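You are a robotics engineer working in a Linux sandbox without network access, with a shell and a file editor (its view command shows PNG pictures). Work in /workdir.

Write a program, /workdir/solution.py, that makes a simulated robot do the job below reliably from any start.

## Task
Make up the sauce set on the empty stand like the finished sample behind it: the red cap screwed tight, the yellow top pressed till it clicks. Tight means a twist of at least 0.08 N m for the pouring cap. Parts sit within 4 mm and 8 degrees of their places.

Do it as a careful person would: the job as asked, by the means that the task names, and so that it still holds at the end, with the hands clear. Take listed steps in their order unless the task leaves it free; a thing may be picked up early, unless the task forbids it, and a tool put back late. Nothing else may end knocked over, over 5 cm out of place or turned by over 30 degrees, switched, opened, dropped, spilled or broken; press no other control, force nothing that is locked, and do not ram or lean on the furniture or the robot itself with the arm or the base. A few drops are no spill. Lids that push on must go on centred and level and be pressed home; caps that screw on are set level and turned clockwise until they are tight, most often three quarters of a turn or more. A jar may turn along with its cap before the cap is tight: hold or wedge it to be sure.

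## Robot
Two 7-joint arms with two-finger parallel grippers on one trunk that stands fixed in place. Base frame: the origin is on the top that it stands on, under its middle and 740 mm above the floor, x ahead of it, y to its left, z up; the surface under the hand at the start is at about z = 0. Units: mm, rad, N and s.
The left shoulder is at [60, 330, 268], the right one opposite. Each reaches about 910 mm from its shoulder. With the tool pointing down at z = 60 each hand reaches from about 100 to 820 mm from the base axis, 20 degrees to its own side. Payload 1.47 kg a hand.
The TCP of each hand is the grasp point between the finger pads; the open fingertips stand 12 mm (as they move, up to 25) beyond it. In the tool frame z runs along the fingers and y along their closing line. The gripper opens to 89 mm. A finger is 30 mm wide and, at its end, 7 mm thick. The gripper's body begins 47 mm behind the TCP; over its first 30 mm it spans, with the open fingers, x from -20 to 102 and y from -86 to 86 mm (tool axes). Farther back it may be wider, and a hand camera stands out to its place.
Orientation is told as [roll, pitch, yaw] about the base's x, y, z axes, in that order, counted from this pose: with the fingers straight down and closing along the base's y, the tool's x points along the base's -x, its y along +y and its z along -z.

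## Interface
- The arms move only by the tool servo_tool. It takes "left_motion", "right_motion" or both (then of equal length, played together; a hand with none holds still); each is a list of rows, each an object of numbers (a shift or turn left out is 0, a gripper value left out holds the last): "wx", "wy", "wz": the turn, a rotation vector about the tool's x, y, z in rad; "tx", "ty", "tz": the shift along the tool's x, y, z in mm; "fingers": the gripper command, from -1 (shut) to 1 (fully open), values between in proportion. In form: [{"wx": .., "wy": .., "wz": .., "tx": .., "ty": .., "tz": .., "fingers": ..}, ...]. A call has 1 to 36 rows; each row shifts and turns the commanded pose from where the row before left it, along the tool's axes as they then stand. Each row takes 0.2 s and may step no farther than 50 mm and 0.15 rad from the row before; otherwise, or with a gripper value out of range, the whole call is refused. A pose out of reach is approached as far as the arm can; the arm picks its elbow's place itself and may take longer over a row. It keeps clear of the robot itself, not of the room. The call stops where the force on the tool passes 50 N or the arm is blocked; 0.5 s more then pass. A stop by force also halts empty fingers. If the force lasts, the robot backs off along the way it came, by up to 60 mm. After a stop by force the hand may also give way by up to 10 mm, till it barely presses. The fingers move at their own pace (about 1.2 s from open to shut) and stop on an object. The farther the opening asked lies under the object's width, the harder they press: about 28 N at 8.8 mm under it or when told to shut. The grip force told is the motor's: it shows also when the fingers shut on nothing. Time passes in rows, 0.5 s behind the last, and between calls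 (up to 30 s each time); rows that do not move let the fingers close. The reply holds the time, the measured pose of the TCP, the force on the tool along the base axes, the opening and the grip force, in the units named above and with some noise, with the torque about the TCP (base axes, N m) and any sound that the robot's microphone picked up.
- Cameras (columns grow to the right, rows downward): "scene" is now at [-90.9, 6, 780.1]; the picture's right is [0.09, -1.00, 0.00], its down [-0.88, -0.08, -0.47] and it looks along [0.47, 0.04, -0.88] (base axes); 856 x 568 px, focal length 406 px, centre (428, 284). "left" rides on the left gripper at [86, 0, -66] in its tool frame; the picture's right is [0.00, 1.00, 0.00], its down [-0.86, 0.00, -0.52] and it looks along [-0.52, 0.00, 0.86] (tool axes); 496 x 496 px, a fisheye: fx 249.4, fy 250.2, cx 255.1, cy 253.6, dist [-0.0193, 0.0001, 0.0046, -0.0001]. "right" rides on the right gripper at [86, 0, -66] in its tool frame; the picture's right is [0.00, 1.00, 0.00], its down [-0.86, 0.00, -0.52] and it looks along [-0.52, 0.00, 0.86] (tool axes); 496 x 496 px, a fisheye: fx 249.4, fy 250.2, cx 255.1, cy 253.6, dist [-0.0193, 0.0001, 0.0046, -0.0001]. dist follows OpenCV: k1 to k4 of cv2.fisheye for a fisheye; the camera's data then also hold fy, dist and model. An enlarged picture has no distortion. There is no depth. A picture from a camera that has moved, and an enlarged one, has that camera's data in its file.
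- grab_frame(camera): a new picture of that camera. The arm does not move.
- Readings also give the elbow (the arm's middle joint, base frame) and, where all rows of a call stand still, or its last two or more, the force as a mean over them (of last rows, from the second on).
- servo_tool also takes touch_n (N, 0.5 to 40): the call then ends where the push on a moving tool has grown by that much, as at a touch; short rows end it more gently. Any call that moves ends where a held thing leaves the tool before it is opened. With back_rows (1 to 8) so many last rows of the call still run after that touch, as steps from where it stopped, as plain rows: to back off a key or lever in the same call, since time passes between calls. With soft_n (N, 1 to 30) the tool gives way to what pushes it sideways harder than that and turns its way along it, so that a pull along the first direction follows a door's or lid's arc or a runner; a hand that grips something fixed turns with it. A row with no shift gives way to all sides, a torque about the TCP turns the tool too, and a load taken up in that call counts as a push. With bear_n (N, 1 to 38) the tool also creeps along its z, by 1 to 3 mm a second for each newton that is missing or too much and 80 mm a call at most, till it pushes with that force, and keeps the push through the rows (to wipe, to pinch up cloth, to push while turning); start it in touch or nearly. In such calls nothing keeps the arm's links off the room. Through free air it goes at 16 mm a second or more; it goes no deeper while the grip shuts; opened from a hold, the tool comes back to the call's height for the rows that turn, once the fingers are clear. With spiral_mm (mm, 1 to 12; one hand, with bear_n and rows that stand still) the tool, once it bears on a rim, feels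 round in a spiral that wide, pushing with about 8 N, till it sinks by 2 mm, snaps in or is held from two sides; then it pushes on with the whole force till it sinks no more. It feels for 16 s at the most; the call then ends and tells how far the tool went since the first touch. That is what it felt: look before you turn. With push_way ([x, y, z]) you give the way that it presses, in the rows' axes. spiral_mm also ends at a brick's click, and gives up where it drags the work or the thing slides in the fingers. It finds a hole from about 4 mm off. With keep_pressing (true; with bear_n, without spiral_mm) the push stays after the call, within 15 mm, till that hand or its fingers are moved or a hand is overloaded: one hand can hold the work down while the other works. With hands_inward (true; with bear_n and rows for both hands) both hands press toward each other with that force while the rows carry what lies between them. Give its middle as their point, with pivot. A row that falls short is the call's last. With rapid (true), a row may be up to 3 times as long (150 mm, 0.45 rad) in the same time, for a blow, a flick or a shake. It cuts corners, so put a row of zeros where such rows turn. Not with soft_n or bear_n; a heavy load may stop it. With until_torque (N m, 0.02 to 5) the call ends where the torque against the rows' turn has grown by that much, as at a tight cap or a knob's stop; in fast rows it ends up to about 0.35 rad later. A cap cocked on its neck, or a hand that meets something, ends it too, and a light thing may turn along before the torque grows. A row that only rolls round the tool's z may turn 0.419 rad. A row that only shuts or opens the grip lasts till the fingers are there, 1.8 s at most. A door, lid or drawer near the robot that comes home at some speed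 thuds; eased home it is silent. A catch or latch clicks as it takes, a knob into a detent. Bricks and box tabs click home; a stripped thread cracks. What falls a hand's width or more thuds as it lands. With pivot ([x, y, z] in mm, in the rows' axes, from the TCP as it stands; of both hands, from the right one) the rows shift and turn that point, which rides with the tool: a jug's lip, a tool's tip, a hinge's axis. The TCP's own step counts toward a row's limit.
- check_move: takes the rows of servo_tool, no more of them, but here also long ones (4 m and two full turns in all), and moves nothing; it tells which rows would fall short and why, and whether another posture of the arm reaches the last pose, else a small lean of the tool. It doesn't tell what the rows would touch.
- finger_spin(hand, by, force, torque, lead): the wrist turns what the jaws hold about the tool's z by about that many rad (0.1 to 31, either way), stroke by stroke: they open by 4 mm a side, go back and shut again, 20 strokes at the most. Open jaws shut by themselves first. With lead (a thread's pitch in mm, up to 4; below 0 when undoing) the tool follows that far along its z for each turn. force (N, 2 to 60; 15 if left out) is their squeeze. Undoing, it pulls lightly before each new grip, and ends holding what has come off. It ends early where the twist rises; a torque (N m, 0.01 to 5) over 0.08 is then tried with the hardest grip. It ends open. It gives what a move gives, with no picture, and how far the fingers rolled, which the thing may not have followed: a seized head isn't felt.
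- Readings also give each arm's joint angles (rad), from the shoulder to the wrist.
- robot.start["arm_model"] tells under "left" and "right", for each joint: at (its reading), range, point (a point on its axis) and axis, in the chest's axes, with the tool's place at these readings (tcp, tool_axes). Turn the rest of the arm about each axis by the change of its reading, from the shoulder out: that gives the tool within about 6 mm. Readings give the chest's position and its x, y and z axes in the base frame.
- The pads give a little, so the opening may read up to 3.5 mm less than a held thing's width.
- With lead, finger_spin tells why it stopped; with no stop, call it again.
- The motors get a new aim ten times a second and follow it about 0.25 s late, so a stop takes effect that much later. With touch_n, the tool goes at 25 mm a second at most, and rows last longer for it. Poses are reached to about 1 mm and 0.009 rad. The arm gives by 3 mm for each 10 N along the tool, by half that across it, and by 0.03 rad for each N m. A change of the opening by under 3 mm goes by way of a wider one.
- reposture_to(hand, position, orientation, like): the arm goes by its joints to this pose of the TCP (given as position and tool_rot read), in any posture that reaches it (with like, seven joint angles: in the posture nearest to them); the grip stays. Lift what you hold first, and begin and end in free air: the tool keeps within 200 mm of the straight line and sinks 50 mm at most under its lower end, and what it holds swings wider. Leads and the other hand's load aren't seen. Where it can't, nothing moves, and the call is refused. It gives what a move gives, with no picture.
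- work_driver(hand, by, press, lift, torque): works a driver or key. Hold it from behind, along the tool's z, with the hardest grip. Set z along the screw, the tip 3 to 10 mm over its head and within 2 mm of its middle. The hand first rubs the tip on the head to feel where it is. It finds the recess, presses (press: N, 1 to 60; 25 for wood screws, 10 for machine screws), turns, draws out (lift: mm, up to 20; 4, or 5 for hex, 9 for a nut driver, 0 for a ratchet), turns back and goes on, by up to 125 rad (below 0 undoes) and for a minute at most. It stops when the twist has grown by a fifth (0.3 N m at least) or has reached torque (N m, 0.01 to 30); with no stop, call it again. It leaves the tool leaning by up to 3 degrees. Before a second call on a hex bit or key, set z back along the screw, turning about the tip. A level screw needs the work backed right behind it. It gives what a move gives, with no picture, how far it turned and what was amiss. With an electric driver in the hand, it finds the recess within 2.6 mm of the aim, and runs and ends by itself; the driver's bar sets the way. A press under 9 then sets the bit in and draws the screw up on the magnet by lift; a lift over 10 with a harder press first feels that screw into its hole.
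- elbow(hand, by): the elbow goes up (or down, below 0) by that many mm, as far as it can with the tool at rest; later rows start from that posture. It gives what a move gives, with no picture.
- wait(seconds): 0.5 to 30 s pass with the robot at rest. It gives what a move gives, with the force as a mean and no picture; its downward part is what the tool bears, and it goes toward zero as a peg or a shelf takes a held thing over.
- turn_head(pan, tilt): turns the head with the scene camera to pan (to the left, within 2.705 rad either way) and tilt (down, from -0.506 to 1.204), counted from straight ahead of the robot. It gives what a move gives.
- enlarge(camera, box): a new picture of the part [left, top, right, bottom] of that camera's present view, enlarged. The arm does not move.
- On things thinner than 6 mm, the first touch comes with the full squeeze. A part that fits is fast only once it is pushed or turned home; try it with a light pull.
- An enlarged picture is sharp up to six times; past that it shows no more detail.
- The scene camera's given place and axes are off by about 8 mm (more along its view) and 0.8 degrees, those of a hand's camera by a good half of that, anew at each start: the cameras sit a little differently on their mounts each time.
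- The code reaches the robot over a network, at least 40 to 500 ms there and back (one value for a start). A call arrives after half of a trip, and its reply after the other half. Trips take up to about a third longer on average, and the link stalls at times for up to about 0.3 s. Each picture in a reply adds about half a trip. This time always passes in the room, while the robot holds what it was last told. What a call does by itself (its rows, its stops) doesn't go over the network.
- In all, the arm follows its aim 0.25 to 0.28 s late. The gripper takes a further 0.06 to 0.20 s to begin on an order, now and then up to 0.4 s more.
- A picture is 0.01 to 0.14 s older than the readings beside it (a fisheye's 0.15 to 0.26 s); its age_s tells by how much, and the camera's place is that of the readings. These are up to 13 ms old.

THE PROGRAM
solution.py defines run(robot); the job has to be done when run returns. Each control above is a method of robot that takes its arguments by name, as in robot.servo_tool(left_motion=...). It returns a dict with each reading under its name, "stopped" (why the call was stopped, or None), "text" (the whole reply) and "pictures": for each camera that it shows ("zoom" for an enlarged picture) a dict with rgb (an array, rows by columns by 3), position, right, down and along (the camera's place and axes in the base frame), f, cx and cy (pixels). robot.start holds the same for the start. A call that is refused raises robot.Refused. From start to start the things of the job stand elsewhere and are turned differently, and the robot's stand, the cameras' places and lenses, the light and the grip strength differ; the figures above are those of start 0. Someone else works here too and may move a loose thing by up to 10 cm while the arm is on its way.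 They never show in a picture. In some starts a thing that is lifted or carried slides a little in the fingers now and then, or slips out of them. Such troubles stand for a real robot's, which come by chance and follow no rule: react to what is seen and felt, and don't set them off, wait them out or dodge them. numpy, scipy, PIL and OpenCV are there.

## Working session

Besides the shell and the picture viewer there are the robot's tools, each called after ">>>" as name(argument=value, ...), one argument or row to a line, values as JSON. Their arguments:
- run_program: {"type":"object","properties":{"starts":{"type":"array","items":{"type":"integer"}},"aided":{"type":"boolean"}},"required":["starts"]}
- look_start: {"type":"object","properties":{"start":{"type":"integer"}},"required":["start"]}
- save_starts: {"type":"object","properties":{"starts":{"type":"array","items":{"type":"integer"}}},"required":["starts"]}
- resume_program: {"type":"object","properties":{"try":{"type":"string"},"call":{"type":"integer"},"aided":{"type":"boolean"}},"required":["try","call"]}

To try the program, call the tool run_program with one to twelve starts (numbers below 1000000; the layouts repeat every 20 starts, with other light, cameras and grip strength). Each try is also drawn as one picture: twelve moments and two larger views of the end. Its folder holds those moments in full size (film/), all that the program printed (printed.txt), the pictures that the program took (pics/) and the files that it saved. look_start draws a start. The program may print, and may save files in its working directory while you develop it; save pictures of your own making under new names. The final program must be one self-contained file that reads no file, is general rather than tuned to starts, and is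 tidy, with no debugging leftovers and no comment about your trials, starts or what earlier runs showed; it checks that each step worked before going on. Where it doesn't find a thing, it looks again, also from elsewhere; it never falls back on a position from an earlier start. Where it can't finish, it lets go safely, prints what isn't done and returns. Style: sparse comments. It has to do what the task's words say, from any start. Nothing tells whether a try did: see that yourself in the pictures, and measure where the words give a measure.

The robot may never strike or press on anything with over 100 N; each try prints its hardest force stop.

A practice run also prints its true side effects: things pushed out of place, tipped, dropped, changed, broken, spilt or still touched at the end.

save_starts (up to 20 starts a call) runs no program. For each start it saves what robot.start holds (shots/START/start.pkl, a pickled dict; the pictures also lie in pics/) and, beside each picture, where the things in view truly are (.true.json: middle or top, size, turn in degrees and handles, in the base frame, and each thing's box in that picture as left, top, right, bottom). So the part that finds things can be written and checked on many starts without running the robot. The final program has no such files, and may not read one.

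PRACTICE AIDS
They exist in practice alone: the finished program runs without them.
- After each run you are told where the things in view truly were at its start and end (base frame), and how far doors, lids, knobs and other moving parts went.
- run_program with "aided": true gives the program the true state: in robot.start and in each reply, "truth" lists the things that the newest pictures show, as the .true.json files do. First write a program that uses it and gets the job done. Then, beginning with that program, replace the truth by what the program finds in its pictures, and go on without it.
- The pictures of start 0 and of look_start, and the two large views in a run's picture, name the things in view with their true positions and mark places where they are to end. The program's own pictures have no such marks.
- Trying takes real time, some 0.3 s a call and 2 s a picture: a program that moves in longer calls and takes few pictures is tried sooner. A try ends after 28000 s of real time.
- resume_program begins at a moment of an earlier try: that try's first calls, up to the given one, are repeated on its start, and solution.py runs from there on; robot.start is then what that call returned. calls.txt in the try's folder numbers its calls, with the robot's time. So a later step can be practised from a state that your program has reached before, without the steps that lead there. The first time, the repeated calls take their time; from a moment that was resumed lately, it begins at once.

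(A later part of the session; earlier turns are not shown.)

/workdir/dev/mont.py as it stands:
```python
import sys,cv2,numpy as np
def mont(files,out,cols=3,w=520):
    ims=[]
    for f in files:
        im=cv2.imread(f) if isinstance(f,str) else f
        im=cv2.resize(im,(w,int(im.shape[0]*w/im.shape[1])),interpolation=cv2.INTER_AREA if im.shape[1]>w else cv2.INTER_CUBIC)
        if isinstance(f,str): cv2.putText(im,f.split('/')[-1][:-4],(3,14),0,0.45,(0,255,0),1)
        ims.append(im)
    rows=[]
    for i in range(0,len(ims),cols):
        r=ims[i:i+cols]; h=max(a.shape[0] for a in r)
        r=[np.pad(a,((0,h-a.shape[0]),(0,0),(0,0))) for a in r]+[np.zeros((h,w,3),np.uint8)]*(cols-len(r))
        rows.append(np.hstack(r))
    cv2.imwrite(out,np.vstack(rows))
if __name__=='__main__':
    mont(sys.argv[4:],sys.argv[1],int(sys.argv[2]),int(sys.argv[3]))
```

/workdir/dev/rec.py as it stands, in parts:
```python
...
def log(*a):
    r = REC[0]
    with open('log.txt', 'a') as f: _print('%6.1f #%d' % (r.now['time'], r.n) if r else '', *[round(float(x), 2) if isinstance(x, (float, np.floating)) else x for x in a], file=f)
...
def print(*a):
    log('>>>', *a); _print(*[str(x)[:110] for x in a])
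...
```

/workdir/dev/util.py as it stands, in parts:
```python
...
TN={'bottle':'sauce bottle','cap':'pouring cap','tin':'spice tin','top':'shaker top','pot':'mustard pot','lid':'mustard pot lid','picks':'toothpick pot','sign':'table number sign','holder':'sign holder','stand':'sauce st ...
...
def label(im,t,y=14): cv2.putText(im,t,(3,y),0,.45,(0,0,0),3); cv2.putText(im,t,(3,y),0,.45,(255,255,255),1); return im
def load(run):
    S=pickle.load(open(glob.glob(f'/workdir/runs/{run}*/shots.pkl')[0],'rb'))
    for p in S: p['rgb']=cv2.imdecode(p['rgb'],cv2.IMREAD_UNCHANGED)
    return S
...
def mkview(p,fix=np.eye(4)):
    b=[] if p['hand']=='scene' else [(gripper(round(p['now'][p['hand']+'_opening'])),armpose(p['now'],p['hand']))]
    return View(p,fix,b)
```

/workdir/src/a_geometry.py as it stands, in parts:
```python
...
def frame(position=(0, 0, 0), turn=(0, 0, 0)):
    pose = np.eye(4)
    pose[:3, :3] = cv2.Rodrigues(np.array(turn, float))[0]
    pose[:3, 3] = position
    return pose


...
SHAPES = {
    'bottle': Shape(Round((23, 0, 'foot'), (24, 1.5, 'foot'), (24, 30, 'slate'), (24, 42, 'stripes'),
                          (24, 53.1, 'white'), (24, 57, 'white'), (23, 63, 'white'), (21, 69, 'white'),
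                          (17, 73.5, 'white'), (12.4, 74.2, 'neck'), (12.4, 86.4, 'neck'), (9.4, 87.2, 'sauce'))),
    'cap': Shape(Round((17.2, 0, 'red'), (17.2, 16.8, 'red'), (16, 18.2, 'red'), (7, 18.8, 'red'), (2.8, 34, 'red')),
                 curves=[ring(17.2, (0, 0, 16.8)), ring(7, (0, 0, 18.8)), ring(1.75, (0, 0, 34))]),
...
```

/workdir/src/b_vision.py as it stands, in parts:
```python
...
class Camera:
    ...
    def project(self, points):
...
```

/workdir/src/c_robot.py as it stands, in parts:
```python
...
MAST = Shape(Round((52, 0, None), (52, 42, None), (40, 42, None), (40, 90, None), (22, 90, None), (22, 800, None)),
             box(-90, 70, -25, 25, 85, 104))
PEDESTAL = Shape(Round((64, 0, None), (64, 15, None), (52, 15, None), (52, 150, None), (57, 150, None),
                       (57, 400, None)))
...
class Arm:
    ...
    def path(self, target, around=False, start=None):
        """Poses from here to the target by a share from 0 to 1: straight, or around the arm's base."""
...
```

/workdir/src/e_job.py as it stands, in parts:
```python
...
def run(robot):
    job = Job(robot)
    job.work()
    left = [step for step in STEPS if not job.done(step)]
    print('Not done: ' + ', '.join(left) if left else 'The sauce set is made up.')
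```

```bash
cd /workdir; cat > dev/sl.sh <<'E'
for d in /workdir/runs/$1*; do echo "== $(basename $d)"; grep -E "INJECT|ENTER|hunt|>>>|TRUTH [^h].*->|REPLY|grasp .* (0\.9|1\.|0\.7)[0-9]*\)" $d/log.txt | grep -v "snap\|injected" | sed 's/array//g; s/  */ /g; s/\([0-9]\.[0-9][0-9]\)[0-9]*/\1/g' | cut -c1-${2:-150}; done
E
sh dev/sl.sh 027_start0; sh dev/sl.sh 027_start1
```

```text
== 027_start0
 123.2 #52 REPLY servo_tool {'heard': 'thud'}
 124.6 #53 INJECT tin 3 11 height 112.0 [360.63 260.29]
 149.3 #69 hunt tin 180 3 0.56 (([372.52, 314.21, 18.29]), 90.04)
 180.7 #78 hunt tin 15 3 0.51 (([372.4 , 314.1 , 18.16]), 89.70)
 180.7 #78 ENTER tin astray [372.4 314.1 18.16] err [-0.6 -0.9 0.16] lean 89.7 true 90
 180.7 #78 grasp tin 12.57 36 ('left', -105.72, 0.71)
 236.8 #98 REPLY servo_tool {'stopped': 'stopped in row 15 (left hand): the held thing left the tool; the commanded pose is now the measured one'}
 240.8 #100 >>> Trouble: stopped in row 15 (left hand): the held thing left the tool; the commanded pose is now the measured one.
 262.4 #114 hunt tin 180 3 0.49 (([377.8 , 368.93, 18.41]), 89.96)
 292.4 #123 hunt tin 15 3 0.5 (([377.97, 368.94, 18.2 ]), 90.02)
 292.4 #123 ENTER tin astray [377.97 368.94 18.2 ] err [-0.03 -1.06 0.2 ] lean 90.02 true 90
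 373.9 #160 hunt tin 180 3 0.7 (([440.31, 348.82, 23.57]), 179.82)
 405.3 #169 hunt tin 15 3 0.55 (([440.24, 348.94, 30.48]), 0.26)
 405.3 #169 ENTER tin standing [440.24 348.94 30.48] err [ 0.24 -1.06 -0.52] lean 0.26 true 0
 561.2 #248 INJECT pot 7 12 height 63.0 [383.42 -29.71]
 588.6 #264 hunt pot 180 3 0.71 (([395.74, -89.4 , 20.03]), 90.28)
 620.2 #274 hunt pot 15 3 0.54 (([395.48, -89. , 19.94]), 91.91)
 620.2 #274 ENTER pot astray [395.48 -89. 19.94] err [-0.52 -1. -0.06] lean 91.91 true 90
 620.2 #274 grasp pot 11.64 40 ('right', 95.17, 0.71)
 704.0 #309 hunt pot 180 3 0.56 (([ 370.79, -175.86, 23.21]), 0.23)
 733.5 #318 hunt pot 15 3 0.5 (([ 370.58, -175.96, 24.24]), 177.97)
 733.5 #318 ENTER pot astray [ 370.58 -175.96 24.24] err [0.58 0.04 1.24] lean 177.98 true 0
 733.5 #318 grasp pot 62.39 40 ('left', 36.77, 0.96)
 806.6 #339 TRUTH mustard pot [371.0, -245.0, 29.0] -> [373.0, -262.0, 20.0] yaw 27.0 tilt 90
 832.7 #355 hunt pot 180 3 0.75 (([ 371.15, -263.08, 19.51]), 89.82)
 859.7 #364 hunt pot 15 3 0.65 (([ 371.28, -262.54, 19.25]), 90.35)
 859.7 #364 ENTER pot astray [ 371.28 -262.54 19.25] err [ 0.28 0.46 -0.75] lean 90.36 true 90
 859.7 #364 grasp pot 10.22 40 ('right', 114.89, 0.71)
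 935.3 #399 hunt pot 180 3 0.87 (([ 335.2 , -245.99, 22.4 ]), 178.07)
 962.8 #408 hunt pot 15 3 0.78 (([ 335.33, -246.25, 22.03]), 177.77)
 962.8 #408 ENTER pot astray [ 335.33 -246.25 22.03] err [ 0.33 -0.25 -0.97] lean 177.77 true 179
 962.8 #408 grasp pot 61.2 40 ('left', 22.28, 0.96)
1030.8 #427 REPLY servo_tool {'stopped': 'stopped in row 13 (left hand): the arm was blocked (hand on something outside); the commanded pose is now th
1032.3 #428 TRUTH mustard pot [406.0, -246.0, 50.0] -> [411.0, -269.0, 20.0] yaw 31.0 tilt 90
1058.2 #444 hunt pot 180 3 0.76 (([ 411.51, -269.76, 20.46]), 89.60)
1086.2 #453 hunt pot 15 3 0.57 (([ 412.54, -269.32, 18.53]), 89.74)
1086.2 #453 ENTER pot astray [ 412.54 -269.32 18.53] err [ 1.54 -0.32 -1.47] lean 89.74 true 90
1086.2 #453 grasp pot 10.37 40 ('right', -58.87, 0.72)
1166.9 #488 hunt pot 180 3 0.59 (([ 370.05, -282.64, 22.95]), 0.34)
1194.4 #497 hunt pot 15 3 0.5 (([ 369.87, -283.07, 24.16]), 177.56)
1194.4 #497 ENTER pot astray [ 369.87 -283.07 24.16] err [-0.13 -0.07 1.16] lean 177.56 true 0
1194.4 #497 grasp pot 65.1 40 ('left', 54.08, 0.96)
1260.3 #515 TRUTH spice tin [324.0, 108.0, 41.0] -> [326.0, 106.0, 41.0] yaw -173.0 tilt 0
1260.3 #515 REPLY servo_tool {'stopped': 'stopped in row 15 (left hand): the arm was blocked (hand on something outside); the commanded pose is now th
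1261.6 #516 TRUTH mustard pot [409.0, -245.0, 49.0] -> [421.0, -251.0, 20.0] yaw 34.0 tilt 90
1286.8 #532 hunt pot 180 3 0.71 (([ 419.88, -251.42, 19.8 ]), 89.69)
1314.4 #541 hunt pot 15 3 0.64 (([ 419.99, -251.8 , 20.21]), 89.69)
1314.4 #541 ENTER pot astray [ 419.99 -251.8 20.21] err [-0.01 0.2 0.21] lean 89.7 true 90
1314.4 #541 grasp pot 10.2 40 ('right', -56.07, 0.71)
1397.4 #577 hunt pot 180 3 0.6 (([ 370.4 , -246.73, 23.27]), 0.41)
1426.5 #586 hunt pot 15 3 0.49 (([ 370.43, -247.09, 24.41]), 177.58)
1426.5 #586 ENTER pot astray [ 370.43 -247.09 24.41] err [ 0.43 -0.09 1.41] lean 177.59 true 0
1474.2 #606 REPLY servo_tool {'heard': 'thud'}
1475.6 #607 INJECT picks 5 15 height 139.2 [449.48 157.62]
1501.0 #621 hunt picks 180 3 0.2 (([388.66, -3.45, 31.09]), 85.06)
1528.0 #630 hunt picks 180 3 0.21 (([560.61, 88.84, 93.96]), 24.00)
1554.9 #639 hunt picks 15 3 0.18 (([574.77, 86.89, 95.27]), 41.00)
1581.9 #649 hunt picks 180 3 0.19 (([390.16, -5.23, 28.72]), 89.73)
1608.5 #659 hunt picks 180 3 0.14 (([41.51, 32.63, 28.2 ]), 54.31)
1633.9 #668 hunt picks 180 3 0.12 (([274.06, 365.18, 25.51]), 85.07)
1657.1 #678 hunt picks 180 3 0.27 (([ 174.78, -211.49, 20.66]), 143.39)
1679.2 #687 hunt picks 15 3 0.2 (([ 185.45, -209.75, 29.3 ]), 30.57)
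1703.0 #697 hunt picks 180 3 0.25 (([245.01, 336.63, 20.68]), 74.40)
1725.9 #706 hunt picks 15 3 0.22 (([245.67, 333.66, 21.78]), 78.68)
1747.7 #716 hunt picks 180 3 0.15 (([ 380.37, -254.81, 58.18]), 46.39)
1767.0 #725 hunt picks 180 3 0.18 (([ 170.29, -235.37, 27.07]), 58.82)
1767.0 #725 >>> Trouble: the toothpick pot is not to be seen.
1814.4 #747 REPLY servo_tool {'heard': 'thud, thud'}
1814.4 #747 INJECT cap 8 12 height 139.2 [287.79 165.3 ]
1839.6 #763 hunt cap 180 3 0.46 (([324.06, 107.24, 65.94]), 15.39)
1868.3 #772 hunt cap 15 3 0.22 (([327.22, 107.93, 70.28]), 15.31)
1898.1 #781 hunt cap 180 3 0.38 (([326.32, 103.92, 66.74]), 14.83)
1928.1 #790 hunt cap 15 3 0.18 (([324.36, 108.11, 74.34]), 16.73)
1956.5 #799 hunt cap 180 3 0.24 (([320.94, 103.63, 72.06]), 26.19)
1984.1 #808 hunt cap 15 3 0.19 (([325.04, 108.36, 74.93]), 26.26)
2013.2 #817 hunt cap 180 3 0.16 (([288.56, 330.3 , 6.7 ]), 143.82)
2035.4 #826 hunt cap 180 3 0.14 (([245.17, 329.88, 26.64]), 109.42)
2060.1 #836 hunt cap 180 3 0.12 (([362.38, -22.14, 89.52]), 138.35)
2083.6 #845 hunt cap 180 3 0.15 (([312.72, -26.06, 44.98]), 144.92)
2105.3 #854 hunt cap 180 3 0.15 (([ 358.02, -555.61, 67.03]), 88.98)
2127.4 #863 hunt cap 180 3 0.15 (([ 110.29, -561.07, 29.42]), 155.09)
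2127.4 #863 >>> Trouble: the red cap is not to be seen.
2169.6 #882 REPLY servo_tool {'heard': 'thud'}
2171.1 #883 INJECT top 8 16 height 94.0 [276.86 -52.55]
2198.5 #899 hunt top 180 3 0.84 (([273.84, -59.9 , 7.02]), 3.54)
2223.6 #908 hunt top 15 3 0.76 (([273.98, -60.07, 6.63]), 2.06)
2223.6 #908 ENTER top standing [273.98 -60.07 6.63] err [-0.02 -0.07 -0.37] lean 2.07 true 0
2296.4 #948 TRUTH shaker top [326.0, 106.0, 72.0] -> [326.0, 106.0, 70.0] yaw 92.0 tilt 0
2425.6 #1033 hunt pot 180 3 0.56 (([ 370.4 , -246.86, 23.19]), 0.43)
2452.2 #1042 hunt pot 15 3 0.51 (([ 370.39, -247.11, 24.31]), 177.93)
2452.2 #1042 ENTER pot astray [ 370.39 -247.11 24.31] err [ 0.39 -0.11 1.31] lean 177.94 true 0
2452.2 #1042 grasp pot 64.01 40 ('right', 41.96, 0.96)
2488.2 #1045 >>> Trouble: reposture_to was refused: it found no way there; nothing moved.
2505.9 #1057 hunt pot 180 3 0.57 (([ 370.29, -247.67, 23.43]), 1.82)
2532.1 #1066 hunt pot 15 3 0.51 (([ 370.49, -246.85, 24.56]), 177.63)
2532.1 #1066 ENTER pot astray [ 370.49 -246.85 24.56] err [0.49 0.15 1.56] lean 177.64 true 0
2532.1 #1066 grasp pot 61.55 40 ('left', 54.02, 0.96)
2604.2 #1087 TRUTH mustard pot [370.0, -245.0, 29.0] -> [382.0, -271.0, 20.0] yaw 30.0 tilt 90
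2629.1 #1103 hunt pot 180 3 0.73 (([ 381.86, -271.41, 19.88]), 91.32)
2655.1 #1112 hunt pot 15 3 0.6 (([ 382.02, -270.83, 20.03]), 89.73)
2655.1 #1112 ENTER pot astray [ 382.02 -270.83 20.03] err [0.02 0.17 0.03] lean 89.74 true 90
2655.1 #1112 grasp pot 10.26 40 ('right', 119.55, 0.71)
2708.7 #1131 TRUTH mustard pot [334.0, -280.0, 24.0] -> [335.0, -280.0, 23.0] yaw -54.0 tilt 180
2728.7 #1146 hunt pot 180 3 0.87 (([ 335.24, -280.17, 22.28]), 178.47)
2753.7 #1155 hunt pot 15 3 0.76 (([ 335.17, -280.16, 22.08]), 177.95)
2753.7 #1155 ENTER pot astray [ 335.17 -280.16 22.08] err [ 0.17 -0.16 -0.92] lean 177.95 true 180
2753.7 #1155 grasp pot 64.86 40 ('left', 30.10, 0.96)
2823.4 #1175 REPLY servo_tool {'stopped': 'stopped in row 16 (left hand): the arm was blocked (hand on something outside); the commanded pose is now t
2824.8 #1176 TRUTH mustard pot [407.0, -280.0, 46.0] -> [408.0, -300.0, 20.0] yaw -155.0 tilt 90
2849.4 #1192 hunt pot 180 3 0.76 (([ 408.85, -299.41, 20.21]), 89.97)
2874.4 #1201 hunt pot 15 3 0.59 (([ 408.43, -299.13, 20.44]), 92.08)
2874.4 #1201 ENTER pot astray [ 408.43 -299.13 20.44] err [-0.57 -0.13 0.44] lean 92.08 true 90
2874.4 #1201 grasp pot 10.49 40 ('right', -63.99, 0.72)
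2954.1 #1237 hunt pot 180 3 0.59 (([ 406.47, -349.45, 23.19]), 0.58)
2978.3 #1246 hunt pot 15 3 0.5 (([ 406.31, -349.89, 23.92]), 177.54)
2978.3 #1246 ENTER pot astray [ 406.31 -349.89 23.92] err [ 0.31 -0.89 0.92] lean 177.54 true 0
2978.3 #1246 grasp pot 63.41 40 ('right', 82.67, 0.95)
3040.9 #1265 TRUTH mustard pot [369.0, -316.0, 25.0] -> [362.0, -320.0, 20.0] yaw -91.0 tilt 90
3061.0 #1280 hunt pot 180 3 0.71 (([ 362. , -320.32, 19.36]), 90.35)
3086.7 #1289 hunt pot 15 3 0.61 (([ 361.42, -320.24, 19.87]), 90.02)
3086.7 #1289 ENTER pot astray [ 361.42 -320.24 19.87] err [-0.58 -0.24 -0.13] lean 90.02 true 90
3086.7 #1289 grasp pot 10.9 40 ('right', 0.36, 0.96)
3155.1 #1324 hunt pot 180 3 0.59 (([ 405.94, -313.29, 23.16]), 0.35)
3181.3 #1333 hunt pot 15 3 0.51 (([ 405.96, -313.27, 24.3 ]), 177.93)
3181.3 #1333 ENTER pot astray [ 405.96 -313.27 24.3 ] err [-0.04 -0.27 1.3 ] lean 177.93 true 0
3181.3 #1333 grasp pot 63.95 40 ('right', 81.40, 0.95)
3248.0 #1353 TRUTH mustard pot [368.0, -350.0, 25.0] -> [370.0, -344.0, 20.0] yaw 60.0 tilt 90
3267.7 #1368 hunt pot 180 3 0.75 (([ 371.63, -343.77, 20.46]), 90.56)
3291.6 #1377 hunt pot 15 3 0.63 (([ 371.38, -343.89, 19.8 ]), 90.25)
3291.6 #1377 ENTER pot astray [ 371.38 -343.89 19.8 ] err [ 0.38 -0.89 -0.2 ] lean 90.25 true 90
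3317.9 #1387 hunt picks 180 3 0.21 (([329.98, 110.04, 84.42]), 39.54)
3340.8 #1396 hunt picks 15 3 0.24 (([334.22, 98.2 , 88.34]), 38.82)
3365.2 #1405 hunt picks 180 3 0.19 (([548.55, 91.37, 86.69]), 54.73)
3389.0 #1415 hunt picks 180 3 0.19 (([391.7 , -7.45, 29.32]), 92.90)
3413.7 #1425 hunt picks 180 3 0.27 (([317.01, 120.21, 81.1 ]), 58.32)
3435.2 #1434 hunt picks 15 3 0.22 (([326.84, 113.76, 87.17]), 34.03)
3458.4 #1443 hunt picks 180 3 0.22 (([281.76, 348.94, 33.78]), 62.74)
3480.9 #1452 hunt picks 15 3 0.11 (([278.08, 346.1 , 30.89]), 83.07)
3504.3 #1462 hunt picks 180 3 0.23 (([ 47.34, -23.81, 34.53]), 116.35)
3524.0 #1471 hunt picks 15 3 0.19 (([51.84, -9.82, 32.97]), 45.00)
3546.1 #1481 hunt picks 180 3 0.22 (([246.9 , 331.49, 18.93]), 66.71)
3567.8 #1490 hunt picks 15 3 0.1 (([238.62, 342.21, 32.2 ]), 49.83)
3590.3 #1500 hunt picks 180 3 0.16 (([ 343.07, -523.11, 77.32]), 176.10)
3609.8 #1509 hunt picks 180 3 0.14 (([ 16.42, -400.01, 89.63]), 61.77)
3609.8 #1509 >>> Trouble: the toothpick pot is not to be seen.
3634.1 #1520 hunt cap 180 3 0.19 (([317.01, 171.7 , 90.77]), 5.59)
3661.6 #1529 hunt cap 180 3 0.16 (([375.96, 43.25, 75.33]), 86.40)
3684.4 #1538 hunt cap 180 3 0.21 (([316.2 , 30.38, 72.12]), 143.19)
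3708.1 #1547 hunt cap 15 3 0.07 (([315.74, 36.44, 73.12]), 113.75)
3735.0 #1556 hunt cap 180 3 0.15 (([290.21, 330.34, 8.19]), 139.78)
3757.7 #1565 hunt cap 180 3 0.11 (([292.81, 333.41, 16.56]), 69.15)
3782.9 #1575 hunt cap 180 3 0.11 (([337.55, -34.18, 37.27]), 137.67)
3807.5 #1584 hunt cap 180 3 0.11 (([320.24, -35.63, 43.75]), 57.53)
3829.4 #1593 hunt cap 180 3 0.09 (([ 441.77, -535.78, 70.1 ]), 90.41)
3851.8 #1602 hunt cap 180 3 0.13 (([ 257.11, -555.44, 40.63]), 128.96)
3851.8 #1602 >>> Trouble: the red cap is not to be seen.
3865.0 #1604 >>> Not done: pot, picks, lid, cap, screw
== 027_start1
 112.0 #54 REPLY servo_tool {'heard': 'thud'}
 113.2 #55 INJECT tin 5 24 height 112.0 [422.65 274.9 ]
 135.6 #71 hunt tin 180 3 0.5 (([395.95, 221.6 , 18.53]), 90.40)
 163.5 #80 hunt tin 15 3 0.53 (([395.75, 221.56, 18.39]), 89.79)
 163.5 #80 ENTER tin astray [395.75 221.56 18.39] err [ 0.75 -0.44 0.39] lean 89.79 true 90
 218.6 #100 TRUTH spice tin [475.0, 352.0, 32.0] -> [476.0, 355.0, 31.0] yaw 105.0 tilt 0
 236.9 #115 hunt tin 180 3 0.71 (([477.08, 353.92, 24.09]), 179.96)
 264.4 #124 hunt tin 15 3 0.56 (([476.89, 353.94, 30.24]), 0.09)
 264.4 #124 ENTER tin standing [476.89 353.94 30.24] err [ 0.89 -1.06 -0.76] lean 0.09 true 0
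 347.2 #171 TRUTH sauce bottle [408.0, -193.0, 44.0] -> [387.0, -252.0, 44.0] yaw -88.0 tilt 0
 347.2 #172 TRUTH sauce bottle [387.0, -252.0, 44.0] -> [378.0, -275.0, 44.0] yaw -88.0 tilt 0
 347.2 #172 >>> Trouble: the sauce bottle or a thing beside it has moved.
 347.2 #173 TRUTH sauce bottle [378.0, -275.0, 44.0] -> [376.0, -281.0, 44.0] yaw -88.0 tilt 0
 381.3 #194 INJECT bottle 2 22 height 42.0 [ 389.4 -249.44]
 404.4 #210 hunt bottle 180 3 0.59 (([ 399.4 , -217.66, 43.37]), 0.18)
 441.5 #219 hunt bottle 15 3 0.61 (([ 399.44, -217.76, 43.43]), 0.52)
 441.5 #219 ENTER bottle standing [ 399.44 -217.76 43.43] err [ 0.44 0.24 -0.57] lean 0.53 true 0
 602.1 #305 REPLY servo_tool {'heard': 'thud'}
 603.4 #306 INJECT picks 5 19 height 109.2 [414.05 76.15]
 626.3 #322 hunt picks 180 3 0.62 (([413.65, 102.03, 14.65]), 89.85)
 651.3 #331 hunt picks 15 3 0.63 (([413.7 , 102.06, 14.28]), 89.89)
 651.3 #331 ENTER picks astray [413.7 102.06 14.28] err [0.7 0.06 0.28] lean 89.89 true 90
 651.3 #331 grasp picks 14.4 28 ('left', 85.69, 1.20)
 688.0 #339 >>> Trouble: the hand touched something on its way to the toothpick pot.
 709.1 #355 hunt picks 180 3 0.58 (([413.77, 102. , 14.52]), 89.96)
 732.8 #364 hunt picks 15 3 0.61 (([413.78, 102.12, 14.33]), 89.52)
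 732.8 #364 ENTER picks astray [413.78 102.12 14.33] err [0.78 0.12 0.33] lean 89.53 true 90
 810.6 #398 hunt picks 180 3 0.62 (([440.06, 276.44, 33.38]), 0.29)
 833.3 #407 hunt picks 15 3 0.58 (([440.19, 276.7 , 33.42]), 0.12)
 833.3 #407 ENTER picks standing [440.19 276.7 33.42] err [ 0.19 -0.3 0.42] lean 0.12 true 0
 871.5 #425 >>> Trouble: the toothpick pot has slipped out of the fingers.
 882.0 #430 >>> Trouble: the toothpick pot has slipped out of the fingers.
 903.3 #444 hunt picks 180 3 0.63 (([161.19, 34.52, 33.65]), 0.21)
 926.2 #453 hunt picks 15 3 0.63 (([161.21, 34.52, 33.73]), 0.22)
 926.2 #453 ENTER picks standing [161.21 34.52 33.73] err [ 0.21 -0.48 0.73] lean 0.23 true 0
1028.0 #514 REPLY servo_tool {'heard': 'thud'}
1029.2 #515 INJECT lid 10 25 height 95.2 [359.41 5.67]
1053.7 #531 hunt lid 180 3 0.76 (([362.34, -6.82, 13.73]), 0.52)
1083.2 #541 hunt lid 15 3 0.78 (([362.33, -6.04, 13.62]), 0.64)
1083.2 #541 ENTER lid standing [362.33 -6.04 13.62] err [ 0.33 -0.04 -0.38] lean 0.64 true 0
1352.9 #694 REPLY servo_tool {'heard': 'thud'}
1354.2 #695 INJECT top 5 21 height 94.0 [ 320.65 -189.27]
1377.0 #711 hunt top 180 3 0.73 (([ 380.94, -137.27, 7.29]), 178.23)
1403.2 #720 hunt top 15 3 0.88 (([ 380.76, -137.22, 7.28]), 179.85)
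1403.2 #720 ENTER top astray [ 380.76 -137.22 7.28] err [ 0.76 -0.22 0.28] lean 179.86 true 180
1403.2 #720 grasp top 75.39 37 ('right', 107.04, 0.95)
1468.4 #741 TRUTH shaker top [335.0, -245.0, 18.0] -> [338.0, -250.0, 18.0] yaw 119.0 tilt 90
1470.5 #742 TRUTH shaker top [338.0, -250.0, 18.0] -> [344.0, -261.0, 19.0] yaw 120.0 tilt 90
1486.6 #756 hunt top 180 3 0.65 (([ 344.57, -260.62, 19.41]), 90.42)
1510.5 #765 hunt top 15 3 0.7 (([ 344.42, -260.81, 19.01]), 90.18)
1510.5 #765 ENTER top astray [ 344.42 -260.81 19.01] err [0.42 0.19 0.01] lean 90.19 true 90
1562.5 #783 TRUTH shaker top [369.0, -244.0, 17.0] -> [373.0, -242.0, 7.0] yaw 105.0 tilt 0
1581.4 #798 hunt top 180 3 0.83 (([ 373.96, -241.69, 7.56]), 3.73)
1604.9 #807 hunt top 15 3 0.87 (([ 373.56, -241.53, 7.49]), 0.52)
1604.9 #807 ENTER top standing [ 373.56 -241.53 7.49] err [0.56 0.47 0.49] lean 0.53 true 0
1762.8 #908 >>> The sauce set is made up.
```

```bash
cd /workdir; sh dev/sl.sh 027_start2 130 | grep -v "hunt.* 180 3\|thud"; sh dev/sl.sh 027_start3 190 | grep -v "hunt.* 180 3\|thud"; awk '$1>=850 && $1<=884' runs/027_start1/log.txt | cut -c1-170;  awk '$1>=962 && $1<=1033' runs/027_start0/log.txt | cut -c1-250 | tail -12
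```

```text
== 027_start2
 168.9 #97 INJECT bottle 18 32 height 109.2 [ 372.56 -200.79]
 226.8 #120 hunt bottle 15 3 0.6 (([ 372.66, -205.76, 43.17]), 0.43)
 226.8 #120 ENTER bottle standing [ 372.66 -205.76 43.17] err [ 0.66 0.24 -0.83] lean 0.43 true 0
 327.7 #172 INJECT pot 5 14 height 108.0 [196.25 -97.39]
 373.6 #197 hunt pot 15 3 0.69 (([ 160.06, -157.7 , 19.77]), 90.25)
 373.6 #197 ENTER pot astray [ 160.06 -157.7 19.77] err [ 0.06 0.3 -0.23] lean 90.26 true 90
 420.5 #216 TRUTH mustard pot [266.0, -387.0, 28.0] -> [247.0, -381.0, 20.0] yaw 63.0 tilt 90
 461.1 #240 hunt pot 15 3 0.73 (([ 247.44, -380.18, 20.2 ]), 89.46)
 461.1 #240 ENTER pot astray [ 247.44 -380.18 20.2 ] err [0.44 0.82 0.2 ] lean 89.47 true 90
 502.4 #259 TRUTH mustard pot [265.0, -386.0, 28.0] -> [251.0, -374.0, 20.0] yaw 58.0 tilt 90
 540.6 #283 hunt pot 15 3 0.71 (([ 250.88, -373.89, 20.03]), 87.79)
 540.6 #283 ENTER pot astray [ 250.88 -373.89 20.03] err [-0.12 0.11 0.03] lean 87.79 true 90
 582.2 #303 TRUTH mustard pot [266.0, -386.0, 29.0] -> [250.0, -379.0, 20.0] yaw 61.0 tilt 90
 623.1 #327 hunt pot 15 3 0.73 (([ 250.66, -379.06, 19.59]), 89.86)
 623.1 #327 ENTER pot astray [ 250.66 -379.06 19.59] err [ 0.66 -0.06 -0.41] lean 89.86 true 90
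 665.1 #346 TRUTH mustard pot [336.0, -386.0, 28.0] -> [319.0, -387.0, 20.0] yaw 92.0 tilt 90
 706.2 #370 hunt pot 15 3 0.69 (([ 319.04, -386.97, 19.96]), 89.64)
 706.2 #370 ENTER pot astray [ 319.04 -386.97 19.96] err [ 0.04 0.03 -0.04] lean 89.64 true 90
 742.7 #388 REPLY servo_tool {'stopped': 'stopped in row 2 (right hand): the held thing left the tool; the commanded pose is now t
 745.8 #390 >>> Trouble: stopped in row 2 (right hand): the held thing left the tool; the commanded pose is now the measured one.
 786.8 #415 hunt pot 15 3 0.52 (([ 313.87, -386.01, 23.34]), 0.09)
 786.8 #415 ENTER pot standing [ 313.87 -386.01 23.34] err [-0.13 -0.01 0.34] lean 0.1 true 0
 808.9 #423 TRUTH mustard pot [314.0, -386.0, 23.0] -> [295.0, -339.0, 23.0] yaw 38.0 tilt 0
 808.9 #424 >>> Trouble: the mustard pot is not where it was.
 931.7 #517 INJECT lid 2 10 height 113.2 [ 328.39 -206.3 ]
 976.3 #540 hunt lid 15 3 0.78 (([ 308.26, -197.98, 13.44]), 0.49)
 976.3 #540 ENTER lid standing [ 308.26 -197.98 13.44] err [ 0.26 0.02 -0.56] lean 0.5 true 0
1067.5 #597 INJECT cap 1 10 height 42.0 [205.81 180.4 ]
1112.3 #622 hunt cap 15 3 0.77 (([207.42, 190.53, 16.96]), 0.39)
1112.3 #622 ENTER cap standing [207.42 190.53 16.96] err [ 0.42 -0.47 -0.04] lean 0.39 true 0
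1315.8 #745 INJECT top 12 14 height 170.2 [284.52 -17.34]
1372.4 #771 hunt top 15 3 0.78 (([329.93, -15.35, 37.22]), 0.43)
1372.4 #771 ENTER top astray [329.93 -15.35 37.22] err [-0.07 0.65 0.22] lean 0.44 true 0
1531.2 #872 >>> The sauce set is made up.
== 027_start3
 105.7 #55 INJECT tin 6 9 height 142.0 [240.51 -6.67]
 164.9 #82 hunt tin 15 3 0.64 (([197.28, 16.12, 23.47]), 179.82)
 164.9 #82 ENTER tin astray [197.28 16.12 23.47] err [-0.72 -0.88 -7.53] lean 179.83 true 0
 164.9 #82 grasp tin 68.83 36 ('right', -87.99, 0.96)
 274.4 #124 hunt tin 15 3 0.62 (([197.12, 17.52, 23.64]), 179.53)
 274.4 #124 ENTER tin astray [197.12 17.52 23.64] err [-0.88 -0.48 -7.36] lean 179.54 true 0
 274.4 #124 grasp tin 68.39 36 ('right', -78.72, 0.96)
 333.5 #143 REPLY servo_tool {'stopped': 'stopped in row 27 (right hand): the held thing left the tool; the commanded pose is now the measured one'}
 336.7 #145 >>> Trouble: stopped in row 27 (right hand): the held thing left the tool; the commanded pose is now the measured one.
 384.5 #170 hunt tin 15 3 0.53 (([196.39, 95.59, 17.98]), 90.18)
 384.5 #170 ENTER tin astray [196.39 95.59 17.98] err [-0.61 -0.41 -0.02] lean 90.18 true 90
 384.5 #170 grasp tin 19.09 36 ('left', -116.41, 0.72)
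 484.1 #216 hunt tin 15 3 0.64 (([160.56, 31.92, 23.49]), 179.60)
 484.1 #216 ENTER tin astray [160.56 31.92 23.49] err [-0.44 -0.08 -7.51] lean 179.6 true 0
 484.1 #216 grasp tin 84.97 36 ('left', 179.80, 0.71)
 531.8 #233 REPLY servo_tool {'stopped': 'stopped in row 12 (left hand): the held thing left the tool; the commanded pose is now the measured one'}
 535.4 #235 >>> Trouble: stopped in row 12 (left hand): the held thing left the tool; the commanded pose is now the measured one.
 582.0 #258 hunt tin 15 3 0.59 (([184.1 , 76.66, 23.42]), 179.62)
 582.0 #258 ENTER tin astray [184.1 76.66 23.42] err [-0.9 -0.34 -7.58] lean 179.63 true 0
 582.0 #258 grasp tin 59.31 36 ('left', -80.80, 0.96)
 614.4 #261 >>> Trouble: the left arm cannot take the spice tin that way.
 658.9 #282 hunt tin 15 3 0.6 (([184. , 76.51, 23.73]), 179.55)
 658.9 #282 ENTER tin astray [184. 76.51 23.73] err [-1. -0.49 -7.27] lean 179.56 true 0
 658.9 #282 grasp tin 60.22 36 ('left', 41.85, 0.96)
 711.4 #305 >>> Trouble: the spice tin is not where it was.
 759.9 #331 hunt tin 15 3 0.62 (([185.06, 75.75, 23.59]), 179.51)
 759.9 #331 ENTER tin astray [185.06 75.75 23.59] err [ 0.06 -0.25 -7.41] lean 179.52 true 0
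 759.9 #331 grasp tin 62.11 36 ('left', 152.07, 0.96)
 793.0 #335 REPLY check_move {'left hand would fall short': 'row 1, 2, 3 (row 1: joint 4 at its end (1 is at the shoulder); short by 21.0 mm and 0.0 rad; another posture of the arm reaches t
 793.0 #335 >>> Trouble: the left arm cannot take the spice tin that way.
 810.7 #343 TRUTH sauce bottle [168.0, -244.0, 44.0] -> [205.0, -293.0, 44.0] yaw 85.0 tilt 0
 810.7 #344 >>> Trouble: the sauce bottle or a thing beside it has moved.
 810.7 #345 TRUTH sauce bottle [205.0, -294.0, 44.0] -> [222.0, -317.0, 44.0] yaw 82.0 tilt 0
 845.5 #369 INJECT bottle 9 21 height 72.0 [ 312.95 -190.11]
 902.3 #394 hunt bottle 15 3 0.67 (([ 323.38, -259.81, 23.07]), 91.94)
 902.3 #394 ENTER bottle astray [ 323.38 -259.81 23.07] err [0.38 0.19 0.07] lean 91.94 true 92
 902.3 #394 grasp bottle 11.38 48 ('right', 96.59, 0.71)
1014.3 #438 hunt bottle 15 3 0.6 (([ 300.01, -316.39, 43.46]), 0.66)
1014.3 #438 ENTER bottle standing [ 300.01 -316.39 43.46] err [ 0.01 -0.39 -0.54] lean 0.67 true 0
1246.4 #589 INJECT lid 5 15 height 65.2 [412.42 82.31]
1298.6 #614 hunt lid 15 3 0.77 (([422.74, 99.43, 13.02]), 0.45)
1298.6 #614 ENTER lid standing [422.74 99.43 13.02] err [-0.26 -0.57 -0.98] lean 0.45 true 0
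1390.6 #672 INJECT cap 8 33 height 145.42 [306.23 107.86]
1442.7 #695 hunt cap 15 3 0.76 (([291.46, 140.45, 17.03]), 0.48)
1442.7 #695 ENTER cap standing [291.46 140.45 17.03] err [-0.54 -0.55 0.03] lean 0.48 true 0
1752.3 #883 hunt tin 15 3 0.63 (([185.14, 75.96, 23.29]), 179.74)
1752.3 #883 ENTER tin astray [185.14 75.96 23.29] err [ 0.14 -0.04 -7.71] lean 179.75 true 0
1752.3 #883 grasp tin 60.26 36 ('left', 74.68, 0.96)
1782.6 #887 REPLY check_move {'left hand would fall short': "row 2 (row 2: the arm would meet the robot's body; short by 9.0 mm and 0.0 rad; another posture of the arm reaches the last pose)
1782.6 #887 >>> Trouble: the left arm cannot take the spice tin that way.
1823.3 #908 hunt tin 15 3 0.58 (([184.84, 75.75, 23.43]), 179.49)
1823.3 #908 ENTER tin astray [184.84 75.75 23.43] err [-0.16 -0.25 -7.57] lean 179.5 true 0
1823.3 #908 grasp tin 61.9 36 ('left', 158.25, 0.96)
1869.8 #920 >>> Trouble: the spice tin is not where it was.
1914.9 #945 hunt tin 15 3 0.64 (([185.05, 76.01, 23.54]), 179.86)
1914.9 #945 ENTER tin astray [185.05 76.01 23.54] err [ 0.05 0.01 -7.46] lean 179.86 true 0
1914.9 #945 grasp tin 63.82 36 ('left', -100.47, 0.96)
1945.4 #954 >>> Trouble: the spice tin is not where it was.
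1987.2 #979 hunt tin 15 3 0.61 (([184.99, 75.53, 23.25]), 179.97)
1987.2 #979 ENTER tin astray [184.99 75.53 23.25] err [-0.01 -0.47 -7.75] lean 179.97 true 0
1987.2 #979 grasp tin 65.77 36 ('left', 68.65, 0.96)
2023.2 #993 >>> Trouble: the spice tin is not where it was.
2065.2 #1019 hunt tin 15 3 0.63 (([185.25, 75.79, 23.15]), 179.68)
2065.2 #1019 ENTER tin astray [185.25 75.79 23.15] err [-0.75 -0.21 -7.85] lean 179.69 true 0
2065.2 #1019 grasp tin 68.0 36 ('left', 157.47, 0.96)
2154.8 #1062 hunt tin 15 3 0.63 (([185.36, 74.55, 23.34]), 179.90)
2154.8 #1062 ENTER tin astray [185.36 74.55 23.34] err [-0.64 -0.45 -7.66] lean 179.91 true 0
2154.8 #1062 grasp tin 60.35 36 ('left', 72.58, 0.96)
2195.3 #1078 >>> Trouble: the spice tin is not where it was.
2239.2 #1104 hunt tin 15 3 0.62 (([183.95, 74.79, 23.21]), 179.97)
2239.2 #1104 ENTER tin astray [183.95 74.79 23.21] err [-0.05 -0.21 -7.79] lean 179.98 true 0
2239.2 #1104 grasp tin 62.44 36 ('left', 158.69, 0.96)
2332.4 #1147 hunt tin 15 3 0.61 (([183.31, 74.5 , 23.39]), 179.80)
2332.4 #1147 ENTER tin astray [183.31 74.5 23.39] err [-0.69 -0.5 -7.61] lean 179.81 true 0
2332.4 #1147 grasp tin 60.32 36 ('left', 75.26, 0.96)
2358.9 #1151 REPLY check_move {'left hand would fall short': "row 2 (row 2: the arm would meet the robot's body; short by 19.0 mm and 0.0 rad; another posture of the arm reaches the last pos
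2358.9 #1151 >>> Trouble: the left arm cannot take the spice tin that way.
2363.3 #1154 >>> Not done: tin, top, click
 850.5 #414 measure picks 0.88 [0.05 0.17 0.  ] [ 0.  0. -0.]
 853.8 #416 measure picks 0.88 [-0.11  0.1   0.  ] [ 0.  0. -0.]
 857.4 #418 measure picks 0.89 [-0.31 -0.05  0.  ] [ 0.  0. -0.]
 861.3 #421 gripped picks 28.0 27.5
 861.3 #422 measure picks 0.74 [0.35 0.03 0.  ] [ 0.  0. -0.]
 863.6 #423    HELD picks [440. 277.  49.] 28.0 27.5 [-0.3  0.4  0.1]
 863.6 #423 route [42. 42. 42. 42. 42. 42. 42. 42. 42. 42. 42. 42. 42. 42. 47. 72. 72. 72. 72. 73. 98. 98. 98. 98. 98. 98. 98.]
 865.3 #424    HELD picks [440. 277.  74.] 25.5 1.0 [ 0.4  0.2 -0.2]
 871.5 #425    HELD picks [439. 277.  90.] 20.2 12.8 [-0.5 -1.1  0. ]
 871.5 #425 >>> Trouble: the toothpick pot has slipped out of the fingers.
 871.5 #425 route [72. 72. 72. 72. 72. 72. 72. 47. 42. 42. 42.]
 872.8 #426    HELD picks [248. -62. 145.] 20.2 13.0 [-1.3  0.4 -0.7]
 875.6 #427    HELD picks [248. -62. 121.] 20.2 13.5 [-0.6  0.5 -0.5]
 878.4 #428    HELD picks [161.  35.  91.] 20.2 13.2 [ 0.9  0.8 -1.2]
 882.0 #430 >>> Trouble: the toothpick pot has slipped out of the fingers.
1006.3 #416 measure pot 0.84 [-0.96 -0.51  0.  ] [-0.  0. -0.]
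1011.5 #418 measure pot 0.55 [-0.37 -0.2   0.  ] [-0.  0. -0.]
1015.8 #421 measure pot 0.74 [-0.9   0.11  0.  ] [-0.  0. -0.]
1018.0 #422 gripped pot 40.0 28.5
1018.0 #423 measure pot 0.63 [0.01 0.28 0.  ] [-0.  0. -0.]
1020.7 #424    HELD pot [ 344. -242.   42.] 40.0 28.5 [-0.2 -0.6  0.4]
1020.7 #424 route [36. 35. 35. 34. 34. 33. 33. 34. 34. 35. 35. 36. 36. 37. 37. 34. 33. 34. 34. 34. 35.]
1022.4 #425    HELD pot [ 343. -242.   67.] 39.3 28.0 [-0.4 -0.8 -0.5]
1027.5 #426    HELD pot [ 344. -242.   81.] 39.3 27.9 [ 0.1 -0.7 -0.7]
1030.8 #427    HELD pot [ 393. -226.   62.] 39.3 28.1 [ 0.4  0.3 -0.5]
1030.8 #427    REPLY servo_tool {'stopped': 'stopped in row 13 (left hand): the arm was blocked (hand on something outside); the commanded pose is now the measured one'}
1032.3 #428    TRUTH mustard pot [406.0, -246.0, 50.0] -> [411.0, -269.0, 20.0] yaw 31.0 tilt 90
```

```bash
cd /workdir; export OMP_NUM_THREADS=1 OPENBLAS_NUM_THREADS=1; cat > dev/t32.py <<'E'
# collect hunts: t32.py run... -> /tmp/hunts_<run>.pkl
from util import *
import re,os
for d in sorted(sum((glob.glob(f'runs/{r}*') for r in sys.argv[1:]),[])):
    S=pickle.load(open(d+'/shots.pkl','rb')); out=[]
    for l in open(d+'/log.txt'):
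        m=re.match(r'\s*\S+ #(\d+) hunt (\w+) (\d+) (\d) (\S+)',l)
        if m and int(m[4]):
            n=int(m[1]); ps=[p for p in S if p['n']<=n and p['box'] is not None][-int(m[4]):]
            out.append(dict(run=os.path.basename(d),n=n,name=m[2],radius=int(m[3]),merit=float(m[5]),shots=ps,line=l))
    pickle.dump(out,open(f'/tmp/hunts_{os.path.basename(d)}.pkl','wb')); print(d,len(out))
E
python3 dev/t32.py 026 027; cat > dev/hl.py <<'E'
from util import *
def hunts(pattern='*'):
    for f in sorted(glob.glob(f'/tmp/hunts_{pattern}.pkl')): yield from pickle.load(open(f,'rb'))
def hviews(h): return [mkview(dict(p,rgb=cv2.imdecode(p['rgb'],cv2.IMREAD_UNCHANGED)),p['fix'][p['hand']]) for p in h['shots']]
def hothers(h): return [(MAST,np.eye(4)),(PEDESTAL,frame((60,330,0))),(PEDESTAL,frame((60,-330,0)))]+[(SHAPES[n],p) for n,p in h['shots'][-1]['poses'].items() if n!=h['name']]
def htruth(h): return h['shots'][-1]['truth'][TN[h['name']]]
E
cat > dev/t33.py <<'E'
from hl import *
want=[('027_start0',318),('027_start0',408),('027_start0',621),('027_start3',82)]
rows=[]
for h in hunts('027*'):
    if (h['run'],h['n']) in want:
        V=hviews(h); t=htruth(h); ims=[]
        for v in V:
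            im=v.picture['rgb'][:,:,::-1].copy(); q=v.project(np.array(t['centre'])); cv2.circle(im,(int(q[0]),int(q[1])),3,(0,0,255),1); ims.append(cv2.resize(im,(400,400),interpolation=cv2.INTER_AREA))
        rows.append(label(np.hstack(ims),f"{h['run']} {h['n']} {t['centre']} {t['tilt']}"))
cv2.imwrite('dev/m.png',np.vstack(rows))
E
python3 dev/t33.py
```

```text
runs/026_start41 2
runs/026_start46 0
runs/026_start48 4
runs/026_start58 0
runs/027_start0 90
runs/027_start1 22
runs/027_start2 20
runs/027_start3 38
```

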